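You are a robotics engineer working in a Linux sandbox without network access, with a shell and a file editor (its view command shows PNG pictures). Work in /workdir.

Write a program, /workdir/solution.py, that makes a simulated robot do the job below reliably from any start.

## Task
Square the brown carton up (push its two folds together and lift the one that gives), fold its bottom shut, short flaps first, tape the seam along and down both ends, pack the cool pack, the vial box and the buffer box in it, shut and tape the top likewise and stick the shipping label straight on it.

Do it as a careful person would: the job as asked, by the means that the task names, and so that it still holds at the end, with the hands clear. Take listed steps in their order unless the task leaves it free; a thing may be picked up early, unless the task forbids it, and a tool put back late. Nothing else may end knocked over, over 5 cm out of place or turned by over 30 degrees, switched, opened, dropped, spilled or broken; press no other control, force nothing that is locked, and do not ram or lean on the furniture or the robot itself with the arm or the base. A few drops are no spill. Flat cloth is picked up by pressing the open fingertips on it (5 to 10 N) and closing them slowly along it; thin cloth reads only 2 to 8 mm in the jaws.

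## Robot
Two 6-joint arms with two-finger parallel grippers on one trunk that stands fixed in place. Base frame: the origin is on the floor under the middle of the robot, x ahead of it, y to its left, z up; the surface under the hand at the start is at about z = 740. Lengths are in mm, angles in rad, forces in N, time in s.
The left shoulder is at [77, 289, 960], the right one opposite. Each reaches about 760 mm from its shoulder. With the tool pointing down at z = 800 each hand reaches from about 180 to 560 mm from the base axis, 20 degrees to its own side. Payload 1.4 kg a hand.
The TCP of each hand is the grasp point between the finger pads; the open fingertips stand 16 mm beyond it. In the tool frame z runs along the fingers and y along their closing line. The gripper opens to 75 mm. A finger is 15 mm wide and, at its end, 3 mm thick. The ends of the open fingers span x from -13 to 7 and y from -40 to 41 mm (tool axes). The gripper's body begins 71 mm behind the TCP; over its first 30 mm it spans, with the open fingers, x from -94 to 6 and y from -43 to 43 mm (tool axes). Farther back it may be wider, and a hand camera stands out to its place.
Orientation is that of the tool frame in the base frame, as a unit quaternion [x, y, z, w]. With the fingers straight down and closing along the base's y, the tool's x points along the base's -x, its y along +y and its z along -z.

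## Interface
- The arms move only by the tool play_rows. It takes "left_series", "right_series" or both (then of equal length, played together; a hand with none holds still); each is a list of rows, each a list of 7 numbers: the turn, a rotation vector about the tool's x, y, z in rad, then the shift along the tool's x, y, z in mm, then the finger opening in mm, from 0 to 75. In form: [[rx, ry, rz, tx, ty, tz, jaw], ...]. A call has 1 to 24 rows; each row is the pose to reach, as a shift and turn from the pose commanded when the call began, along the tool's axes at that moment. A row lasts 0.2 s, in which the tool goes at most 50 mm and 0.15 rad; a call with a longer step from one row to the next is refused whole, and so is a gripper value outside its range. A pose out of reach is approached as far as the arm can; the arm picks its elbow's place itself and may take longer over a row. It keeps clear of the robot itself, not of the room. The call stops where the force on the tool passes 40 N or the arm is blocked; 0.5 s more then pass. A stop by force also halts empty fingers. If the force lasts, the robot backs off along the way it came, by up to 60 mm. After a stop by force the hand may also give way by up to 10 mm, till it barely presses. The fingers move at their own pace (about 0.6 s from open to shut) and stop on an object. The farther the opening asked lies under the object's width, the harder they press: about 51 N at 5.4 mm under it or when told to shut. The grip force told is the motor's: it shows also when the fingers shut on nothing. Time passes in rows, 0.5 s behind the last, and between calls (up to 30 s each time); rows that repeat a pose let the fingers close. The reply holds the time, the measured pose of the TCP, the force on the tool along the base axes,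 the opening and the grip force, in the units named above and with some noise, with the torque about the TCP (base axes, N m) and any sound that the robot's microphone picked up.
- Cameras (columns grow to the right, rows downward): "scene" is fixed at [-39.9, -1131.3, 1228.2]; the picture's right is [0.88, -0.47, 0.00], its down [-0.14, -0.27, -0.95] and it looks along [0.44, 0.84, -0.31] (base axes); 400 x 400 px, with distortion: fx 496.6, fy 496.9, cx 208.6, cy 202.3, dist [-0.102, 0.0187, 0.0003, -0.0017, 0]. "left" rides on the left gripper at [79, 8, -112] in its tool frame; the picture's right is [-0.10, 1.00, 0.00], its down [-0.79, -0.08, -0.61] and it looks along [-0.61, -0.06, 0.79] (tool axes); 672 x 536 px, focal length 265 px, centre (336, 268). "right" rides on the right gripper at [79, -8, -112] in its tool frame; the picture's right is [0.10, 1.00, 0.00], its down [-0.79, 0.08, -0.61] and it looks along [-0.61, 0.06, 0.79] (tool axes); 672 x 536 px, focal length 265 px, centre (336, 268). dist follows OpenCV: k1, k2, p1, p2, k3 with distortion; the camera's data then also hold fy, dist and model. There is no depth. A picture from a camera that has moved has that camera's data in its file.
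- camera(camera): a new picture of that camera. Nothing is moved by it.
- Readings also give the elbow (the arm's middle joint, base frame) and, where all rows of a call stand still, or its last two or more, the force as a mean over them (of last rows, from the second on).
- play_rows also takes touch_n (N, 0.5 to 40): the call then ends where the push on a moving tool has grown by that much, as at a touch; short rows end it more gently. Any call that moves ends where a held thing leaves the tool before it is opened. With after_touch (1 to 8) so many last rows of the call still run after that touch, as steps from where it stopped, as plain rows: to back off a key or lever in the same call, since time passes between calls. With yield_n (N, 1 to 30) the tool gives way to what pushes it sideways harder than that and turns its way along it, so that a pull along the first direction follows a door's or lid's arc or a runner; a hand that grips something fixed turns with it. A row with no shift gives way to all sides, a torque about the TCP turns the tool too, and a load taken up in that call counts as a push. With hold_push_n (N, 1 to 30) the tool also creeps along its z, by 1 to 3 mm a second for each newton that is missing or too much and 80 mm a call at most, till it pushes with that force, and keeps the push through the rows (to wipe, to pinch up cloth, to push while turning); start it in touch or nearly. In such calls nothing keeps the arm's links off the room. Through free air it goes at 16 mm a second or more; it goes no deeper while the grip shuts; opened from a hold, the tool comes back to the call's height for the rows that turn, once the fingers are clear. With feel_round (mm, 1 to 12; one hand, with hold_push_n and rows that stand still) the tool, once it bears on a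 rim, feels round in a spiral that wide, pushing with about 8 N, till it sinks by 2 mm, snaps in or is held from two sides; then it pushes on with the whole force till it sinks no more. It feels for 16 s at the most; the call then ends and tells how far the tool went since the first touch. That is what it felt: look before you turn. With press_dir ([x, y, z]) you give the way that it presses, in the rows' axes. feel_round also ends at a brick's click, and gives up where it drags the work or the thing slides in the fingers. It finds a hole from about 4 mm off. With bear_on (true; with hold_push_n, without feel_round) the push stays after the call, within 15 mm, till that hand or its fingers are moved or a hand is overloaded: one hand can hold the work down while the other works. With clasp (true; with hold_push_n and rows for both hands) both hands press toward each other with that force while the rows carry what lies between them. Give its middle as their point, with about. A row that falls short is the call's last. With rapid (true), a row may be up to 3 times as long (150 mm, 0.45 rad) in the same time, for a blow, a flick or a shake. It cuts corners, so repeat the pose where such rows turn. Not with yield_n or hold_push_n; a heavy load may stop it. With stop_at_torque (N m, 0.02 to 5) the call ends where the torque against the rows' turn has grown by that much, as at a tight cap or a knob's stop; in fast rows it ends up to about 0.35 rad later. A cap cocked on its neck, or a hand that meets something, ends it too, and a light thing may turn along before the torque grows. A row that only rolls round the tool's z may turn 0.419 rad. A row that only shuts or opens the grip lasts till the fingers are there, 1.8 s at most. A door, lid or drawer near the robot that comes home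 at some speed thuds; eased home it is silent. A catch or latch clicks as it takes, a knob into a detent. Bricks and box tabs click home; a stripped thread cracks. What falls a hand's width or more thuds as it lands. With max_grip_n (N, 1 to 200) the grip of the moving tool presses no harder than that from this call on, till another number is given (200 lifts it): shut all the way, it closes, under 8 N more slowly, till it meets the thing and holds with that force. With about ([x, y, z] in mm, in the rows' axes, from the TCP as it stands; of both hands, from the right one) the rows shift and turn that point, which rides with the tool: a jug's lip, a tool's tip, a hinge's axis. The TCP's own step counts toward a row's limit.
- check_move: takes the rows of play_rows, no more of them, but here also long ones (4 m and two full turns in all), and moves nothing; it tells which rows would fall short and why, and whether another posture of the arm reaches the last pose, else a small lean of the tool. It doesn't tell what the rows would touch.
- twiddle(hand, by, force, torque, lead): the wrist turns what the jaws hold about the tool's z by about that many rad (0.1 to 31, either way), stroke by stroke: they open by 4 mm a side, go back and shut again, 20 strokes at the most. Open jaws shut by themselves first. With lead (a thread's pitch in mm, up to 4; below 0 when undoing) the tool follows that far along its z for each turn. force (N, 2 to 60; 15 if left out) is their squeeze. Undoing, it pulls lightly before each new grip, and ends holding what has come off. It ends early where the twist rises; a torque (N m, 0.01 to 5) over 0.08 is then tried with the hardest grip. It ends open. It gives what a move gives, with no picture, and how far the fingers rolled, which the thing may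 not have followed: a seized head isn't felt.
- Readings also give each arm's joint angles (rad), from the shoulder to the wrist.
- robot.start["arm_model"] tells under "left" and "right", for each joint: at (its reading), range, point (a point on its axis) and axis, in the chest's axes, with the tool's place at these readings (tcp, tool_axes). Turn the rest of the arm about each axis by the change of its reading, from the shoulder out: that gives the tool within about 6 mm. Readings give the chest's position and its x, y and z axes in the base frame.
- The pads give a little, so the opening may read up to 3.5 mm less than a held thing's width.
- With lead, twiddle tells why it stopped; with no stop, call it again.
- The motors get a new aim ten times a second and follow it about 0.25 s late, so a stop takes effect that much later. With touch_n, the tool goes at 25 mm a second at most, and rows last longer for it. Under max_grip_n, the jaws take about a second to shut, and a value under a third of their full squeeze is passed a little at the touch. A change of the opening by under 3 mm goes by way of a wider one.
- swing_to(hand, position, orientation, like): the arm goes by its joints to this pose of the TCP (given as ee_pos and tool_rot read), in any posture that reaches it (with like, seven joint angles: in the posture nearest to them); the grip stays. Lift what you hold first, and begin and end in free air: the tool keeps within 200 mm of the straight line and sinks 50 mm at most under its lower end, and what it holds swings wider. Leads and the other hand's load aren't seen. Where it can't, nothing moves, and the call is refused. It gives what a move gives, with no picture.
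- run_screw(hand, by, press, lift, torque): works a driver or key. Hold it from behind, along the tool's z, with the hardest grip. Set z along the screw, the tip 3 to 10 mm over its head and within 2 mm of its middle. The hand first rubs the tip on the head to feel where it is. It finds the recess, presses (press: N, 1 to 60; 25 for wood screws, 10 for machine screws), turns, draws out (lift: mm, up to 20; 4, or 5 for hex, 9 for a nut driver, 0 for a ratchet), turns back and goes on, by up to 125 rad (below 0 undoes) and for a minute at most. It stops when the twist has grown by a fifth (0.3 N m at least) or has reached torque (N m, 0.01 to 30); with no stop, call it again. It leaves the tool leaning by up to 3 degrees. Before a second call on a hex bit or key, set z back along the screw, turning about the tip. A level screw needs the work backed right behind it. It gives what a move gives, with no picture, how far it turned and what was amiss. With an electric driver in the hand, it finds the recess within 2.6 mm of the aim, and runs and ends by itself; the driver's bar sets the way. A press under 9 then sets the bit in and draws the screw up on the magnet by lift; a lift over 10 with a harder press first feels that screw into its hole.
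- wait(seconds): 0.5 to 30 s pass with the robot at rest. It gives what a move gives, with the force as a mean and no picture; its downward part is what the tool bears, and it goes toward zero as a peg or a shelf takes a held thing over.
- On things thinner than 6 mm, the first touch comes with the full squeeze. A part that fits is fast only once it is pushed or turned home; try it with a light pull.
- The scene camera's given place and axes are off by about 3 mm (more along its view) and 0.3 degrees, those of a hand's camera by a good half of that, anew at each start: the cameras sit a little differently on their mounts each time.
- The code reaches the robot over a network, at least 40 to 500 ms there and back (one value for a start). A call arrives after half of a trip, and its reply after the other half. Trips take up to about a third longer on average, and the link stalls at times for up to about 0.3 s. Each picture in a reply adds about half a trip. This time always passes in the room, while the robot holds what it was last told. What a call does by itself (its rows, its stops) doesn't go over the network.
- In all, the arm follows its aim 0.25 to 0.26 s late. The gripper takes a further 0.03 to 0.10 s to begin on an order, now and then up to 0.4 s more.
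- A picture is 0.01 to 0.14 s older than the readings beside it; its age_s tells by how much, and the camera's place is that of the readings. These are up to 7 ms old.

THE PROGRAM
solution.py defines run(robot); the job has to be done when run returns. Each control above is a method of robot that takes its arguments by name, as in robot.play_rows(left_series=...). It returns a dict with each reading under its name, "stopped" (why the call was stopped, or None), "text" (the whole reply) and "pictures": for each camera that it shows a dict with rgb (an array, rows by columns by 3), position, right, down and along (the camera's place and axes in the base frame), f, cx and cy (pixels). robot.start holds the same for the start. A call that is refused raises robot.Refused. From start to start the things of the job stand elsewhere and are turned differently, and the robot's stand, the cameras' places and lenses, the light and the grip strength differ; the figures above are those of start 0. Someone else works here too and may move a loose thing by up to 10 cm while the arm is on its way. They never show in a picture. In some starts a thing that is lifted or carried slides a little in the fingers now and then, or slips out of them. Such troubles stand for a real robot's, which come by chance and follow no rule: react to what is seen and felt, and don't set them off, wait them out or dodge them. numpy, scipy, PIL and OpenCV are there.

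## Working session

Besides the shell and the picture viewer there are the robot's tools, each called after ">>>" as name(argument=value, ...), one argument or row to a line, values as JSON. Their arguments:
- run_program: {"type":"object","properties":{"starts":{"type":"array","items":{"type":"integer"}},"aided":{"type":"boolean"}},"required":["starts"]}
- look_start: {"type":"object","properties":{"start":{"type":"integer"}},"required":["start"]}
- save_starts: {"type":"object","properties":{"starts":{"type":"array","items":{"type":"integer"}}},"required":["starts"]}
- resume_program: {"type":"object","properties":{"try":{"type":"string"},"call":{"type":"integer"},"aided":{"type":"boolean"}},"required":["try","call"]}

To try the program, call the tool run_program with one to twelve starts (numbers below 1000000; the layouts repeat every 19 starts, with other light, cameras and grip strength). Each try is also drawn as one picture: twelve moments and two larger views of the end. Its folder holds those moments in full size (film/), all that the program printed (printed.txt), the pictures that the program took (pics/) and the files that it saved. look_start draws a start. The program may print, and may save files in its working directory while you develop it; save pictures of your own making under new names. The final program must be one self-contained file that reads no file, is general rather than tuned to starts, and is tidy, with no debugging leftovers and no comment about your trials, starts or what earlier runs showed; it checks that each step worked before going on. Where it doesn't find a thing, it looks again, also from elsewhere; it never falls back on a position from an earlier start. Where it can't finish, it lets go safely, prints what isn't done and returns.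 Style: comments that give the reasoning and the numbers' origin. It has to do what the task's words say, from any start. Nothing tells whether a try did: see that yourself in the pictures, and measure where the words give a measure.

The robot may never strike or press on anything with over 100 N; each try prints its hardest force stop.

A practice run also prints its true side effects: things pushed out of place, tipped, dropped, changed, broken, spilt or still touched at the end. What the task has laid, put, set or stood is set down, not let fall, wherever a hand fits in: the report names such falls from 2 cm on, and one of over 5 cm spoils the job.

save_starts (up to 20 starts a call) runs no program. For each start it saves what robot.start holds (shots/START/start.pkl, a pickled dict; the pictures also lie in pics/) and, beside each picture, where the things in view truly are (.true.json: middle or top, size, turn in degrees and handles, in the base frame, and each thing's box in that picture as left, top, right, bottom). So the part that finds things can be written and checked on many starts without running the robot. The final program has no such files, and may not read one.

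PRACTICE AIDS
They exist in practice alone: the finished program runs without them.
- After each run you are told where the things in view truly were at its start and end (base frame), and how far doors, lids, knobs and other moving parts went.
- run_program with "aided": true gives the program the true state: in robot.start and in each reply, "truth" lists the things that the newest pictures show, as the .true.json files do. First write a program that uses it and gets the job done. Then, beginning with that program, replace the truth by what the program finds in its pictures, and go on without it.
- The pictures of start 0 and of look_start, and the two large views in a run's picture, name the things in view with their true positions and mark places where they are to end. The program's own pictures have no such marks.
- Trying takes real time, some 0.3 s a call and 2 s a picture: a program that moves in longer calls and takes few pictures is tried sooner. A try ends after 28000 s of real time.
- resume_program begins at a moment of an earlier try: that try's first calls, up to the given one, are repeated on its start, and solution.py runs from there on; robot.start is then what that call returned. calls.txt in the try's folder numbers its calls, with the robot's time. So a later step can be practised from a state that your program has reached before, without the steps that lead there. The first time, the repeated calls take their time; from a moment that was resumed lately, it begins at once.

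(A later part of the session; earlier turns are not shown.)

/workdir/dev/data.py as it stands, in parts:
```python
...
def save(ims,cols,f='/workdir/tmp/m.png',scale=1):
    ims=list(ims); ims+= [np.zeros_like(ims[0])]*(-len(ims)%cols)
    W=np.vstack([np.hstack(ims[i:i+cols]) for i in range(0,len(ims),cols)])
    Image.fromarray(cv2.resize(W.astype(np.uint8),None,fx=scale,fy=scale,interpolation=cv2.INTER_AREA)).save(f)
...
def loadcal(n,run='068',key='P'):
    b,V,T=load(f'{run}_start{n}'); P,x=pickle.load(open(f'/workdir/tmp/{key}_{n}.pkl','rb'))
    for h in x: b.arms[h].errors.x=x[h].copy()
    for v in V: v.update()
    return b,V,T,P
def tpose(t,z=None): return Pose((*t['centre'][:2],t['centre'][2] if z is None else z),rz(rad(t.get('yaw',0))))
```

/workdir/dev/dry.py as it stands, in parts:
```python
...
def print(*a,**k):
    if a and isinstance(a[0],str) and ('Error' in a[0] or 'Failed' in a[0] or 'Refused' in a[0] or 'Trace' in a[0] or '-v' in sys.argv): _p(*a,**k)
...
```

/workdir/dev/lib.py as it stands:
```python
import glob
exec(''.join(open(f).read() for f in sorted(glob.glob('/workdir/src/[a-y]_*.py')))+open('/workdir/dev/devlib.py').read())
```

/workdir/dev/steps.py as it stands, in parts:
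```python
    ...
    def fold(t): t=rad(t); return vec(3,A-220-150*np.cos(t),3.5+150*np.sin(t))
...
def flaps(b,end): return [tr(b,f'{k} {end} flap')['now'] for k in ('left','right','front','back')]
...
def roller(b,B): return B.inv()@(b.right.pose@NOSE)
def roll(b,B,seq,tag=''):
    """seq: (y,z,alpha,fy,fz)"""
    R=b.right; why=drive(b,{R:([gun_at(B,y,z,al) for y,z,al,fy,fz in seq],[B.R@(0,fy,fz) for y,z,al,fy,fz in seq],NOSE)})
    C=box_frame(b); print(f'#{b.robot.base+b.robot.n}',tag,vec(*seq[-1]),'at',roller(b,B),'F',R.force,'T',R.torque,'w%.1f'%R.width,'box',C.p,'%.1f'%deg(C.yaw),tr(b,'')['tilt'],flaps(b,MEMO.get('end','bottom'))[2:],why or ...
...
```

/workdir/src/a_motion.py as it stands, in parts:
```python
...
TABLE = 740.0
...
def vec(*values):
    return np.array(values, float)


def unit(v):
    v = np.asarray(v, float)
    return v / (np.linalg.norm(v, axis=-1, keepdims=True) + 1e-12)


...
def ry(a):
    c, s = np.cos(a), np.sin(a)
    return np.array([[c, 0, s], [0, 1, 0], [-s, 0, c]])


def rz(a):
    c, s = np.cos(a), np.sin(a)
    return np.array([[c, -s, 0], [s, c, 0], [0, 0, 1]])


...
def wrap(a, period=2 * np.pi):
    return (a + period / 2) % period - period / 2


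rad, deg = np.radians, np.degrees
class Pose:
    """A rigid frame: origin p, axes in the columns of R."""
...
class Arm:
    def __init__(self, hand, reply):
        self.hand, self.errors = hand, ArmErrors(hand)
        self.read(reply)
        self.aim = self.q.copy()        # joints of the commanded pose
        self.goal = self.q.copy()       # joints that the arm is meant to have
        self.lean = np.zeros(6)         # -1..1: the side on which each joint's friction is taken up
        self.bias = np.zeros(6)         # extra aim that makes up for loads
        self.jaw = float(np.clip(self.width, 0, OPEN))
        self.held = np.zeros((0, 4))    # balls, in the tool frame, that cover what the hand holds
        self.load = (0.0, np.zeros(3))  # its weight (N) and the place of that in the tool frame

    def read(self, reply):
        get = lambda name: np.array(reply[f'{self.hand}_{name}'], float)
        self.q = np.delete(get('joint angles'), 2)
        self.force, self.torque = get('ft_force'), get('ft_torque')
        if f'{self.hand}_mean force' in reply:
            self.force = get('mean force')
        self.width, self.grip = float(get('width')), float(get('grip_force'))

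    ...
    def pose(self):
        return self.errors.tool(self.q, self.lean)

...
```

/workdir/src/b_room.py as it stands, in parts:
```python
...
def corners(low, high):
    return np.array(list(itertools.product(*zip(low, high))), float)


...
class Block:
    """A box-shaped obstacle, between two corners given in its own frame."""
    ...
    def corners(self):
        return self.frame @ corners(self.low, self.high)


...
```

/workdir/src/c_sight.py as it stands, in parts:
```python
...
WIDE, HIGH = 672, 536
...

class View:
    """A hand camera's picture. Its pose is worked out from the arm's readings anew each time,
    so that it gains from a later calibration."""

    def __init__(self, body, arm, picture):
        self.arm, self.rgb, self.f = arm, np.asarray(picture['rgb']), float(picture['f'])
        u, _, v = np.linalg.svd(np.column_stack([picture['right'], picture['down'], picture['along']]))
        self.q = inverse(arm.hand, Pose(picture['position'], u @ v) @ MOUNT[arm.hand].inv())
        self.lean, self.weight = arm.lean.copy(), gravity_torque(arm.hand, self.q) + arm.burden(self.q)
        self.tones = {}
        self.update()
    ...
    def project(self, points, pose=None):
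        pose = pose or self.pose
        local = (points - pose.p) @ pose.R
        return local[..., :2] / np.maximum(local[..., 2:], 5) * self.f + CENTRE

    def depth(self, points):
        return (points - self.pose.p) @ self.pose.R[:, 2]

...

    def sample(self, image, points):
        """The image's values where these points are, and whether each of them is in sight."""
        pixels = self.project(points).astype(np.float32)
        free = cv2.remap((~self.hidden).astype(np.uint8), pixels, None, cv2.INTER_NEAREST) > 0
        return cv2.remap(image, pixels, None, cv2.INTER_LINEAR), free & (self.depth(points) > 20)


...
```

View /workdir/tmp/m.png

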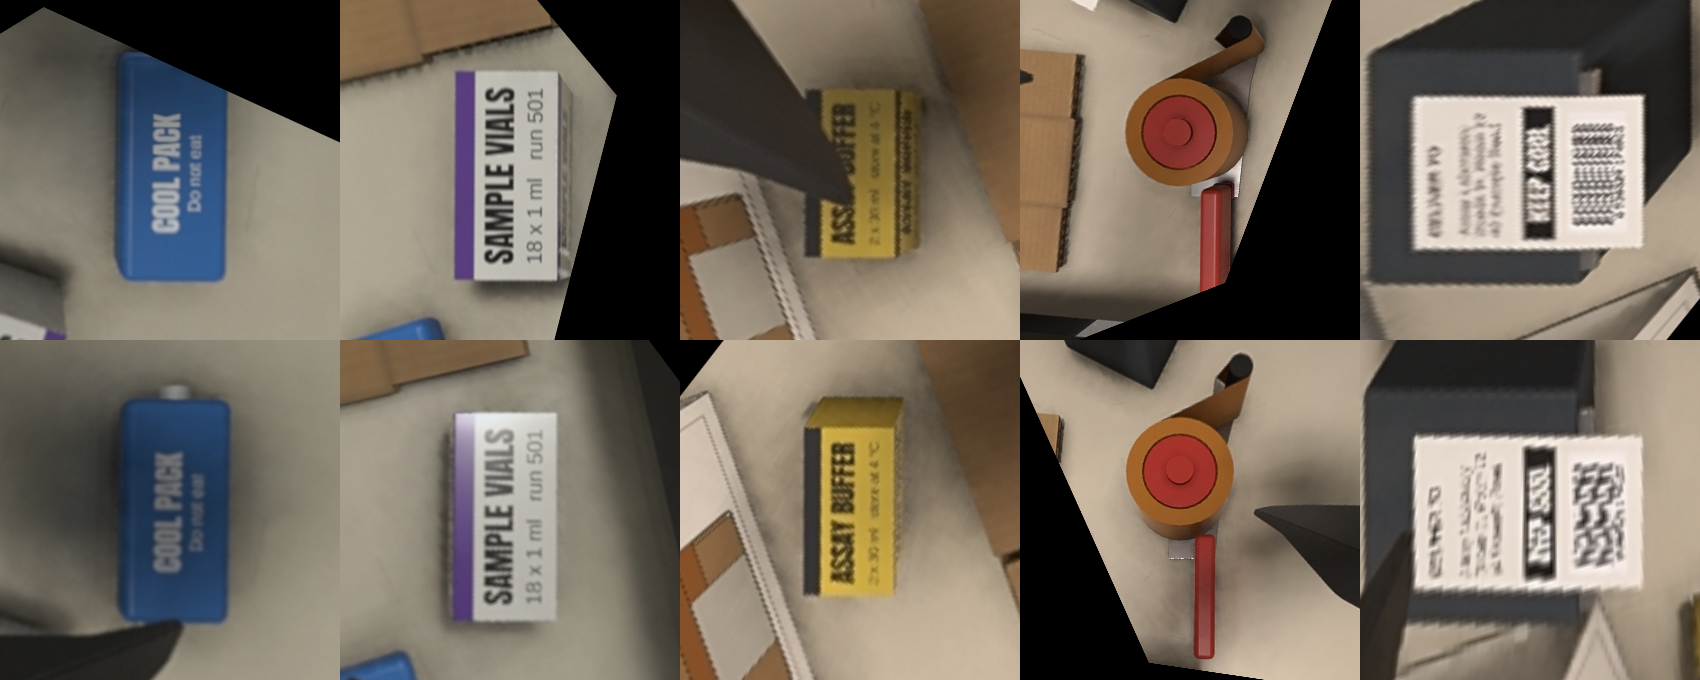

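```bash
cd /workdir; python3 - <<'E'
s=open('src/c_sight.py').read()
s=s.replace('''    def sample(self, image, points):''','''    def tone(self, name):
        """Two images of a colour: how sure each pixel is to have it (0 to 1), and a contrast that
        is linear in the light, so that its steepest fall lies truly on the outline."""
        if name not in self.tones:
            light = cv2.GaussianBlur(self.rgb.astype(np.float32), (0, 0), 0.7) + 6
            light /= self.arm.white.astype(np.float32)
            red, green, blue = np.moveaxis(np.log(light), 2, 0)
            sure, mix = COLOURS[name]
            self.tones[name] = (np.clip(sure(red - green, blue - green, green), 0, 1).astype(np.float32),
                                light @ np.float32(mix))
        return self.tones[name]

    def sample(self, image, points):''')
s=s.replace('''

class View:''','''

def least(*images):
    return np.minimum.reduce(images)


# Colours as r = log(red / green), b = log(blue / green) and v = log(green), less those of the
# bare table in the same camera, which takes out the light's cast. Cardboard is at r, b =
# (0.18, -0.22), tape (0.38, -0.65), the gun's red (1.0, 0), the cool pack (-0.55, 0.52), the
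# buffer box (0.08, -0.6), the vial box's stripe (0.3, 0.65), white and grey (-0.03, 0.08).
COLOURS = {
    'card': (lambda r, b, v: least((r - b - 0.1) / 0.2, (b + 4 * r + 0.05) / 0.3, (0.1 - b) / 0.2), (1, 0, -1)),
    'tape': (lambda r, b, v: least((r - b - 0.42) / 0.2, (-b - 0.2) / 0.15, (r - 0.15) / 0.1), (1, 0, -1.5)),
    'red': (lambda r, b, v: least((r + 0.7 * b - 0.15) / 0.3, (r - b - 0.1) / 0.3), (0.5, -1, 0.5)),
    'blue': (lambda r, b, v: least((b - r - 0.3) / 0.4, (-r - 0.05) / 0.2), (-1, 0, 1)),
    'yellow': (lambda r, b, v: least((-b - 0.2) / 0.2, (-b - 3 * r - 0.02) / 0.15), (-1, 2, -1)),
    'purple': (lambda r, b, v: least((b - 0.22) / 0.2, (r - 0.02) / 0.1), (0.5, -1, 0.5)),
    'white': (lambda r, b, v: least((b - r - 0.02) / 0.07, (r + 0.25) / 0.1), (-1, 0, 1)),
    'paper': (lambda r, b, v: least((b - r - 0.02) / 0.07, (v + 0.8) / 0.4), (-0.6, 0, 1)),
    'dark': (lambda r, b, v: least((-v - 0.8) / 0.4, (0.35 - r + b) / 0.2), (0, -1, 0)),
    'table': (lambda r, b, v: least((0.09 - np.abs(r - b - 0.02)) / 0.04, (v + 1.3) / 0.3), (1, 0, -1)),
}


class View:''')
s+='''

def plane(frame, low, high, step=2.0):
    """A grid of points in a frame's xy plane."""
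    x, y = np.meshgrid(np.arange(low[0], high[0], step), np.arange(low[1], high[1], step), indexing='ij')
    return frame @ np.dstack([x, y, np.zeros_like(x)])


def whole_table(height=0.0):
    return plane(Pose((0, 0, TABLE + height)), (130, -760), (800, 720))


def vote(views, colour, points):
    """At each point, the share of the views that show the colour there (0 where none sees it)."""
    total, count = np.zeros((2,) + points.shape[:2])
    for view in views:
        sure, seen = view.sample(view.tone(colour)[0], points)
        weight = seen / np.linalg.norm(points - view.pose.p, axis=2) ** 2
        total, count = total + sure * weight, count + weight
    return total / np.maximum(count, 1e-12)


def balance(arm, views):
    """Takes the table's colour in this camera from the brightest of what lies before the robot."""
    grid = plane(Pose((0, 0, TABLE)), (280, -500), (520, 280), 6)
    samples = [view.sample(view.rgb, grid) for view in views if view.arm is arm]
    light = np.vstack([colours[seen] for colours, seen in samples]) + 6.0
    low, high = np.percentile(light[:, 2], (65, 92))
    light = light[(light[:, 2] >= low) & (light[:, 2] <= high)]
    arm.white = np.median(light / light[:, 1:2], axis=0) * np.median(light[:, 1])
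'''
open('src/c_sight.py','w').write(s)
s=open('src/a_motion.py').read()
s=s.replace("""the place of that in the tool frame
""","""the place of that in the tool frame
        self.white = np.ones(3)         # the bare table's colour in this hand's camera
""")
open('src/a_motion.py','w').write(s)
E
cat > src/d_shapes.py <<'E'


# -------------------------------------------------------------------- shapes

class Shape:
    """Convex solids of one colour whose place follows from the parameters x: x, y, yaw, the
    height over the nominal one, and any more that a kind of shape adds."""
    colour = 'card'

    def __init__(self, frame, *more):
        self.x = np.r_[frame.p[:2], frame.yaw, 0.0, more]
        self.spread = np.r_[30, 30, 0.3, 0.3, [0.3] * len(more)]
        self.support = 0.0      # the share of its outline that the last fit found in the pictures

    @property
    def frame(self):
        return Pose((*self.x[:2], TABLE + self.x[3]), rz(self.x[2]))

    def parts(self):
        raise NotImplementedError

    def solids(self):
        frame = self.frame
        return [frame @ part for part in self.parts()]

    def block(self):
        points = np.vstack(self.parts())
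        return Block(self.frame, points.min(axis=0), points.max(axis=0))


# The carton: 220 x 150 x 101 mm inside, of 3.5 mm board. Its long flaps hinge 50.7 mm from the
# middle plane and its short ones 47 mm, so that they lie under the long ones; all are 76 mm long.
LONG, SHORT, BOARD, FLAP = 110.0, 75.0, 3.5, 75.8
LONG_HINGE, SHORT_HINGE = 50.7, 47.0
LEFT_FOLD, RIGHT_FOLD = 111.5, -261.5


class Flat(Shape):
    """The flat carton. Its frame lies under the long wall that rests on the table, with y
    toward the fold at that wall's end."""

    def parts(self):
        def panel(half, a, b):      # a, b: y and middle height of its two ends
            return np.array([(x, y, z + up) for x in (-half, half) for y, z in (a, b) for up in (-1.75, 1.75)])
        wall, long_end, short_end = LONG_HINGE, LONG_HINGE + FLAP, SHORT_HINGE + FLAP
        return [panel(wall, (LEFT_FOLD, 3.5), (-40, 10.6)), panel(wall, (-40, 10.6), (RIGHT_FOLD, 9)),
                panel(long_end, (107, 1.75), (-107, 1.75)), panel(long_end, (-43, 10.6), (-257, 10.6)),
                panel(short_end, (107, 5.3), (-37, 10.4)), panel(short_end, (-113, 1.9), (-257, 7))]


class Box(Shape):
    """The squared carton, with y along it. More parameters: its skew, and the angles of the
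    upper left, right, near and far flaps (0 upright, pi / 2 shut). It stands on its open lower
    flaps ('stilts'), on a shut end ('upright'), or lies on a long wall with the upper end
    toward the robot ('lying') or, with the far end shut, likewise ('lying shut')."""

    def __init__(self, frame, stance, flaps=(0, 0, 0, 0)):
        super().__init__(frame, 0.0, *flaps)
        self.stance = stance
        self.spread[4:] = 0.1, 0.15, 0.15, 0.15, 0.15

    @property
    def middle(self):
        height = {'stilts': LONG_HINGE + FLAP, 'upright': LONG_HINGE + 1.5}.get(self.stance, SHORT + BOARD)
        return self.frame + height * Z

    @property
    def lid(self):
        """The middle of the upper end, on the face of its shut flaps."""
        return self.middle + (LONG_HINGE + 3) * Z

    def parts(self):
        u, v = SHORT + BOARD, LONG + BOARD
        parts = [corners((-u, -v, -LONG_HINGE), (u, v, LONG_HINGE - 1))]
        ends = [(1, self.x[5:])] + [(-1, np.zeros(4))] * (self.stance in ('stilts', 'lying'))
        for up, angles in ends:
            for (out, reach, half, hinge), angle in zip(
                    ((Y, LONG, SHORT - 3, SHORT_HINGE), (-Y, LONG, SHORT - 3, SHORT_HINGE),
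                     (-X, SHORT, LONG - 3, LONG_HINGE), (X, SHORT, LONG - 3, LONG_HINGE)), angles):
                along, face = up * np.cos(angle) * Z - np.sin(angle) * out, np.cos(angle) * out + up * np.sin(angle) * Z
                basis = np.array([along, face, np.cross(out, Z)])
                parts.append(reach * out + up * hinge * Z + corners((0, 0, -half), (FLAP, BOARD, half)) @ basis)
        shear = np.array([[1, np.tan(self.x[4]), 0], [0, 1, 0], [0, 0, 1]])
        turn = ry(-np.pi / 2) if self.stance.startswith('lying') else np.eye(3)
        return [part @ shear @ turn.T + (self.middle.p - self.frame.p) for part in parts]


# Length, width and height as they lie at first; the colour of the outline and the one to search for.
ITEMS = {'cool pack': ((113, 55, 24), 'blue', 'blue'), 'vial box': ((105, 52, 40), 'white', 'purple'),
         'buffer box': ((85, 46, 36), 'yellow', 'yellow')}


class Item(Shape):
    def __init__(self, frame, name, size=None):
        super().__init__(frame)
        self.name, self.size, self.colour = name, vec(*(size or ITEMS[name][0])), ITEMS[name][1]

    def parts(self):
        return [corners(self.size * (-0.5, -0.5, 0), self.size * (0.5, 0.5, 1))]


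def drum(centre, radius, low, high):
    turn = np.arange(20) * np.pi / 10
    return np.array([(centre[0] + radius * np.cos(a), centre[1] + radius * np.sin(a), z) for a in turn for z in (low, high)])


class Gun(Shape):
    """The red hub and handle of the tape gun as it lies on its side, with x from handle to roller."""
    colour = 'red'
    HUB = vec(37, 8, 54)

    def parts(self):
        return [drum(self.HUB, 37, 53, 54), corners((-152, -27, 13), (-24, -9, 45))]

    def block(self):
        return Block(self.frame, (-154, -64, 0), (156, 64, 58))


class Label(Shape):
    """The label on its feeder; x runs along it from the end that stands free."""
    colour = 'paper'
    HEIGHT = 75.0

    def parts(self):
        return [corners((-57, -38, self.HEIGHT - 0.1), (57, 38, self.HEIGHT))]

    def block(self):
        return Block(self.frame, (-57, -61, 0), (87, 61, self.HEIGHT))


def outline(view, solids):
    """Points on the solids' common outline, each as a blend of two corners, with its outward normal."""
    cover, found, first = np.zeros((HIGH, WIDE), np.uint8), [], 0
    for solid in solids:
        pixels, near = np.clip(view.project(solid), -9000, 9000), view.depth(solid) < 20
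        hull = cv2.convexHull(pixels.astype(np.float32), returnPoints=False).ravel()
        cv2.fillConvexPoly(cover, np.round(pixels[hull] * 8).astype(np.int32), 1, shift=3)
        for a, b in zip(hull, np.roll(hull, -1)):
            count = min(int(np.linalg.norm(pixels[b] - pixels[a]) / 5 + 0.5), 60)
            if count and not (near[a] or near[b]):
                normal = unit(pixels[b] - pixels[a])[::-1] * (1, -1)
                found += [(first + a, first + b, (k + 0.5) / count, *normal) for k in range(count)]
        first += len(solid)
    found = np.reshape(found, (-1, 5))
    blend = np.zeros((len(found), first))
    blend[np.arange(len(found)), found[:, 0].astype(int)] = 1 - found[:, 2]
    blend[np.arange(len(found)), found[:, 1].astype(int)] = found[:, 2]
    pixels, normals = view.project(blend @ np.vstack(solids)), found[:, 3:]
    keep = ((pixels > 4) & (pixels < (WIDE - 5, HIGH - 5))).all(axis=1)
    for out, blocked in ((2.5, cover > 0), (0, view.hidden)):
        column, row = np.round(pixels[keep] + out * normals[keep]).astype(int).T
        keep[keep] = ~blocked[row, column]
    return blend[keep], pixels[keep], normals[keep]


def outline_misses(view, shape, reach):
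    """How far (pixels) the shape's outline lies beyond the colour's edge, where one is within
    reach; the derivatives of that by the parameters and by the view's turn and shift; and the
    number of outline points in sight."""
    solids = shape.solids()
    blend, pixels, normals = outline(view, solids)
    if not len(pixels):
        return np.zeros(0), np.zeros((0, len(shape.x))), np.zeros((0, 6)), 0
    steps = np.arange(-int(2 * reach) - 5, int(2 * reach) + 6) / 2
    lines = (pixels[:, None] + normals[:, None] * steps[:, None]).astype(np.float32)
    sure, contrast, hidden = (cv2.remap(image, lines, None, cv2.INTER_LINEAR, borderMode=cv2.BORDER_REPLICATE)
                              for image in (*view.tone(shape.colour), view.hidden.astype(np.float32)))
    fall = np.maximum(contrast[:, 3:-7] - contrast[:, 7:-3], 0)
    real = (sure[:, :-10] - sure[:, 10:] > 0.45) & (hidden[:, :-10] + hidden[:, 10:] == 0)
    fall = fall * real
    best = (fall * np.exp(-(steps[5:-5] / reach) ** 2)).argmax(axis=1)
    around = fall * (np.abs(np.arange(fall.shape[1]) - best[:, None]) <= 3)
    around = np.maximum(around - 0.5 * around.max(axis=1, keepdims=True), 0)
    found = around.sum(axis=1) > 0
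    miss = -(around[found] @ steps[5:-5]) / around[found].sum(axis=1)

    here = np.vstack(solids)
    points, normals = blend[found] @ here, normals[found]
    local = (points - view.pose.p) @ view.pose.R
    by_point = np.c_[normals, -(normals * local[:, :2]).sum(axis=1) / local[:, 2]] @ view.pose.R.T * view.f / local[:, 2:]
    by_shape = np.zeros((len(miss), len(shape.x)))
    for k in range(len(shape.x)):
        shape.x[k] += 1e-3
        by_shape[:, k] = (by_point * (blend[found] @ (np.vstack(shape.solids()) - here))).sum(axis=1) * 1e3
        shape.x[k] -= 1e-3
    by_view = np.c_[np.cross(by_point, points - view.pose.p) / 1000, -by_point]
    return miss, by_shape, by_view, len(pixels)


def fit(shape, views, reaches=(24, 16, 10, 6, 4, 3, 3)):
    """Moves the shape onto its outline in the views, and notes how much of that it finds. Each
    view may be off by a little of its own: 2 mrad and 0.7 mm."""
    first, count = shape.x.copy(), len(shape.x)
    for reach in reaches:
        normal, gradient = np.diag(shape.spread ** -2.0), (shape.x - first) / shape.spread ** 2
        good = total = 0
        for view in views:
            miss, by_shape, by_view, seen = outline_misses(view, shape, reach)
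            weight = 0.5 / (1 + (2.5 * miss / reach) ** 2) / max(1, reach / 4)
            slopes = np.c_[by_shape, by_view]
            both, pull = slopes.T @ (slopes * weight[:, None]), slopes.T @ (weight * miss)
            share = np.linalg.solve(both[count:, count:] + np.diag([1 / 4] * 3 + [2] * 3), both[count:, :count]).T
            normal += both[:count, :count] - share @ both[count:, :count]
            gradient += pull[:count] - share @ pull[count:]
            good, total = good + (np.abs(miss) < 2.5).sum(), total + seen
        shape.x -= np.linalg.solve(normal, gradient)
    shape.support = good / max(total, 25)
    return shape
E
cat > src/f_finding.py <<'E'


# ------------------------------------------------------------ finding things

def patches(mask, points, smallest):
    """The connected patches of a mask with at least so many mm², the largest first, as xy points."""
    labels, count = ndimage.label(mask)
    cell = np.linalg.norm(points[1, 0] - points[0, 0]) ** 2
    sizes = np.bincount(labels.ravel(), minlength=count + 1)[1:] * cell
    return [points[labels == k + 1][:, :2] for k in np.argsort(-sizes) if sizes[k] >= smallest]


def oblong(patch):
    """The frame (x along it) and the sides of the least rectangle round a patch."""
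    centre, sides, angle = cv2.minAreaRect(patch.astype(np.float32))
    return Pose((*centre, TABLE), rz(rad(angle + 90 * (sides[1] > sides[0])))), sorted(sides, reverse=True)


def closed(mask, cells):
    return cv2.morphologyEx(mask.astype(np.uint8), cv2.MORPH_CLOSE, np.ones((cells, cells))) > 0


def nearest(views, point, count):
    """The views that show a point best."""
    def merit(view):
        seen = view.sample(view.rgb, plane(Pose(point), (-60, -60), (61, 61), 30))[1].mean()
        sight = view.pose.p - point
        return seen * sight[2] / np.linalg.norm(sight) ** 2
    return sorted(views, key=merit, reverse=True)[:count]


def best_fit(guesses, views, least_support, **options):
    shapes = [fit(guess, nearest(views, guess.frame.p, 5), **options) for guess in guesses]
    return max((shape for shape in shapes if shape.support >= least_support), key=lambda shape: shape.support, default=None)


def find_flat(views):
    grid = whole_table(8)
    mask = cv2.morphologyEx(np.uint8(vote(views, 'card', grid) > 0.55), cv2.MORPH_OPEN, np.ones((9, 9))) > 0
    for patch in patches(mask, grid, 30000)[:1]:
        # Things that touch it may spoil the patch, so lay its known size over that at all angles.
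        cells = patch[::7]
        def cover(yaw):
            local = cells @ rz(yaw)[:2, :2]
            middle = np.median(local, axis=0)
            return (np.abs(local - middle) < (125, 185)).all(axis=1).sum(), rz(yaw)[:2, :2] @ middle
        yaw = max(rad(np.arange(-90, 90)), key=lambda yaw: cover(yaw)[0])
        middle = Pose((*cover(yaw)[1], TABLE), rz(yaw))
        flat = best_fit([Flat(middle @ Pose((0, 75, 0)))], views, 0.35)
        if flat is None:
            return None
        # The slits between the upper flaps lie 35 mm off the middle, toward the left fold.
        middle = flat.frame @ Pose((0, -75, 12))
        def slit(frame):
            grid = plane(frame, (-120, 23), (121, 48), 1)
            shade = [view.sample(view.rgb[..., 0], grid) for view in nearest(views, frame.p, 6)]
            rows = np.vstack([light[seen.all(axis=1) & (np.abs(np.arange(-120, 121)) > 56)] for light, seen in shade]) + 1.0
            return np.mean(1 - rows[:, 8:17].min(axis=1) / np.median(rows, axis=1)) if len(rows) else 0
        middle = max((middle, middle @ Pose(R=rz(np.pi))), key=slit)
        return fit(Flat(middle @ Pose((0, 75, 0))), nearest(views, middle.p, 8), (6, 4, 3))
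    return None


def find_item(name, views, floor=0.0):
    """The item on whichever of its faces it rests, or None."""
    (length, width, height), _, colour = ITEMS[name]
    grid = whole_table(floor + height)
    mask = closed(vote(views, colour, grid) > 0.5, 5)
    best = None
    for patch in patches(mask, grid, 250 if colour == 'purple' else 900)[:2]:
        frame, _ = oblong(patch)
        # The vial box is found by its stripe, which runs along one edge.
        shifts = (-21, 21) if colour == 'purple' else (0,)
        for size in ((length, width, height), (length, height, width), (width, height, length)):
            guesses = [Item(frame @ Pose((0, shift, 0)), name, size) for shift in shifts]
            for guess in guesses:
                guess.x[3] = floor
            item = best_fit(guesses, views, 0.3, reaches=(14, 10, 7, 5, 4, 3))
            if item and (best is None or item.support > best.support + 0.12):
                best = item
    return best


def find_gun(views):
    grid = whole_table(45)
    red = patches(vote(views, 'red', grid) > 0.5, grid, 900)[:4]
    guesses = []
    for hub, handle in itertools.permutations(red, 2):
        way = hub.mean(axis=0) - handle.mean(axis=0)
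        if 80 < np.linalg.norm(way) < 170 and oblong(handle)[1][0] / oblong(handle)[1][1] > oblong(hub)[1][0] / oblong(hub)[1][1]:
            turn = rz(np.arctan2(way[1], way[0]) - np.arctan2(26, 125))
            guesses.append(Gun(Pose(np.r_[hub.mean(axis=0), TABLE] - turn @ Gun.HUB, turn)))
    return best_fit(guesses, views, 0.4)


def find_label(views):
    """White paper that has the feeder's dark top round three of its sides."""
    grid = whole_table(Label.HEIGHT)
    paper, dark = (vote(views, colour, grid).astype(np.float32) for colour in ('paper', 'dark'))
    x, y = np.meshgrid(*[np.arange(-100, 101, 2.0)] * 2, indexing='ij')
    options = []
    for yaw in rad(np.arange(-60, 61, 5)):
        along, across = np.cos(yaw) * x + np.sin(yaw) * y, np.cos(yaw) * y - np.sin(yaw) * x
        inner = (np.abs(along) < 57) & (np.abs(across) < 38)
        rim = (along > -25) & (along < 80) & (np.abs(across) < 56) & ~inner
        score = sum(cv2.filter2D(image, -1, np.float32(mask / mask.sum()), borderType=cv2.BORDER_CONSTANT)
                    for image, mask in ((paper, inner), (dark, rim)))
        at = np.unravel_index(score.argmax(), score.shape)
        options.append((score[at], Pose(grid[at], rz(yaw))))
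    score, frame = max(options, key=lambda option: option[0])
    return best_fit([Label(frame)], views, 0.35, reaches=(8, 6, 4, 3, 3)) if score > 0.9 else None
E
cat >> dev/data.py <<'E'
def true_frames(T):
    o={}
    if 'brown carton' in T: t=T['brown carton']; o['flat']=Pose((*t['centre'][:2],TABLE),rz(rad(t['yaw']+90)))
    for k in ITEMS: o[k]=tpose(T[k],TABLE)
    o['gun']=tpose(T['red tape gun'],TABLE); o['label']=tpose(T['shipping label'],TABLE)@Pose(R=rz(np.pi/2)); return o
def err(s,F,period=2*np.pi): return 'none' if s is None else '%s %.1f° s%.2f'%(s.frame.p[:2]-F.p[:2],deg(wrap(s.frame.yaw-F.yaw,period)),s.support)
def draw(v,shapes,reach=3):
    im=v.rgb.copy()
    for s in shapes:
        if s is None: continue
        for p in outline(v,s.solids())[1]: cv2.circle(im,tuple(np.round(p).astype(int)),1,(0,255,0),-1)
    return im
E
cat > tmp/t3.py <<'E'
exec(open('/workdir/dev/data.py').read())
ims=[]
for n in (1,6,11,14,18):
    b,V,T,P=loadcal(n); F=true_frames(T); t=time.time()
    for a in b.arms.values(): balance(a,V)
    S={'flat':find_flat(V),'gun':find_gun(V),'label':find_label(V)}|{k:find_item(k,V) for k in ITEMS}
    print(n,'%.0fs'%(time.time()-t),b.left.white,b.right.white,*[f'\n  {k} {err(s,F[k],np.pi if k in ITEMS else 2*np.pi)} {getattr(s,"size","")}' for k,s in S.items() if k in F])
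    ims+= [draw(V[i],S.values()) for i in (2,20)]
save(ims[:6],3,scale=.8)
E
python3 tmp/t3.py
```

```text
1 25s [159.2 148.  124.4] [151.7 146.  120.5] 
  flat [-0.7 -4. ] 0.4° s0.99  
  gun [ 4.9 -2.8] 0.7° s0.88  
  label [ 0.5 -3.4] 0.5° s0.96  
  cool pack [-1.1 -1.7] -0.6° s0.74 [113.  55.  24.] 
  vial box [-0.8 -3.9] 0.2° s0.83 [105.  52.  40.] 
  buffer box [-5.6 -0.4] 0.7° s0.56 [85. 36. 46.]
6 16s [162.  162.  149.9] [127.1 125.  113.8] 
  flat [-1.1 -2.6] 0.5° s0.98  
  gun [-0.3 -0.9] 0.5° s0.98  
  label [-0.7 -1.2] -0.3° s0.99  
  cool pack [-2.  -5.5] 1.6° s0.68 [113.  55.  24.] 
  vial box [-0.4 -2.3] -0.2° s0.65 [105.  52.  40.] 
  buffer box [ 0. -2.] -0.0° s0.69 [85. 46. 36.]
11 14s [161.6 154.  135.9] [191.6 175.  153.1] 
  flat [3.1 2. ] -0.2° s0.99  
  gun [1.5 2.1] -0.1° s0.97  
  label [0.5 1.2] 0.2° s0.98  
  cool pack [ 5.  -1.7] -0.8° s0.74 [113.  55.  24.] 
  vial box [3.5 2.4] 0.2° s0.64 [105.  52.  40.] 
  buffer box [2.2 1.6] -0.0° s0.62 [85. 46. 36.]
14 13s [172.6 168.  155.4] [163.1 162.  154.8] 
  flat [ 1.4 -0.1] -0.5° s0.96  
  gun [-0.8  1.4] -0.2° s0.99  
  label [-1.6 -0.5] -0.3° s0.98  
  cool pack [0.9 1.3] 0.8° s0.73 [113.  55.  24.] 
  vial box [2.  4.2] 0.4° s0.73 [105.  52.  40.] 
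  buffer box [3.9 0.9] -0.2° s0.94 [85. 46. 36.]
18 14s [157.5 149.  133. ] [157.9 155.  141.9] 
  gun [0.1 2.4] 0.2° s0.99  
  label [-1.2  0.3] -0.5° s0.98  
  cool pack [4. 5.] 0.1° s0.79 [113.  55.  24.] 
  vial box [1.3 2.5] 0.3° s0.82 [105.  52.  40.] 
  buffer box [0.6 1.8] -0.1° s0.73 [85. 46. 36.]
```

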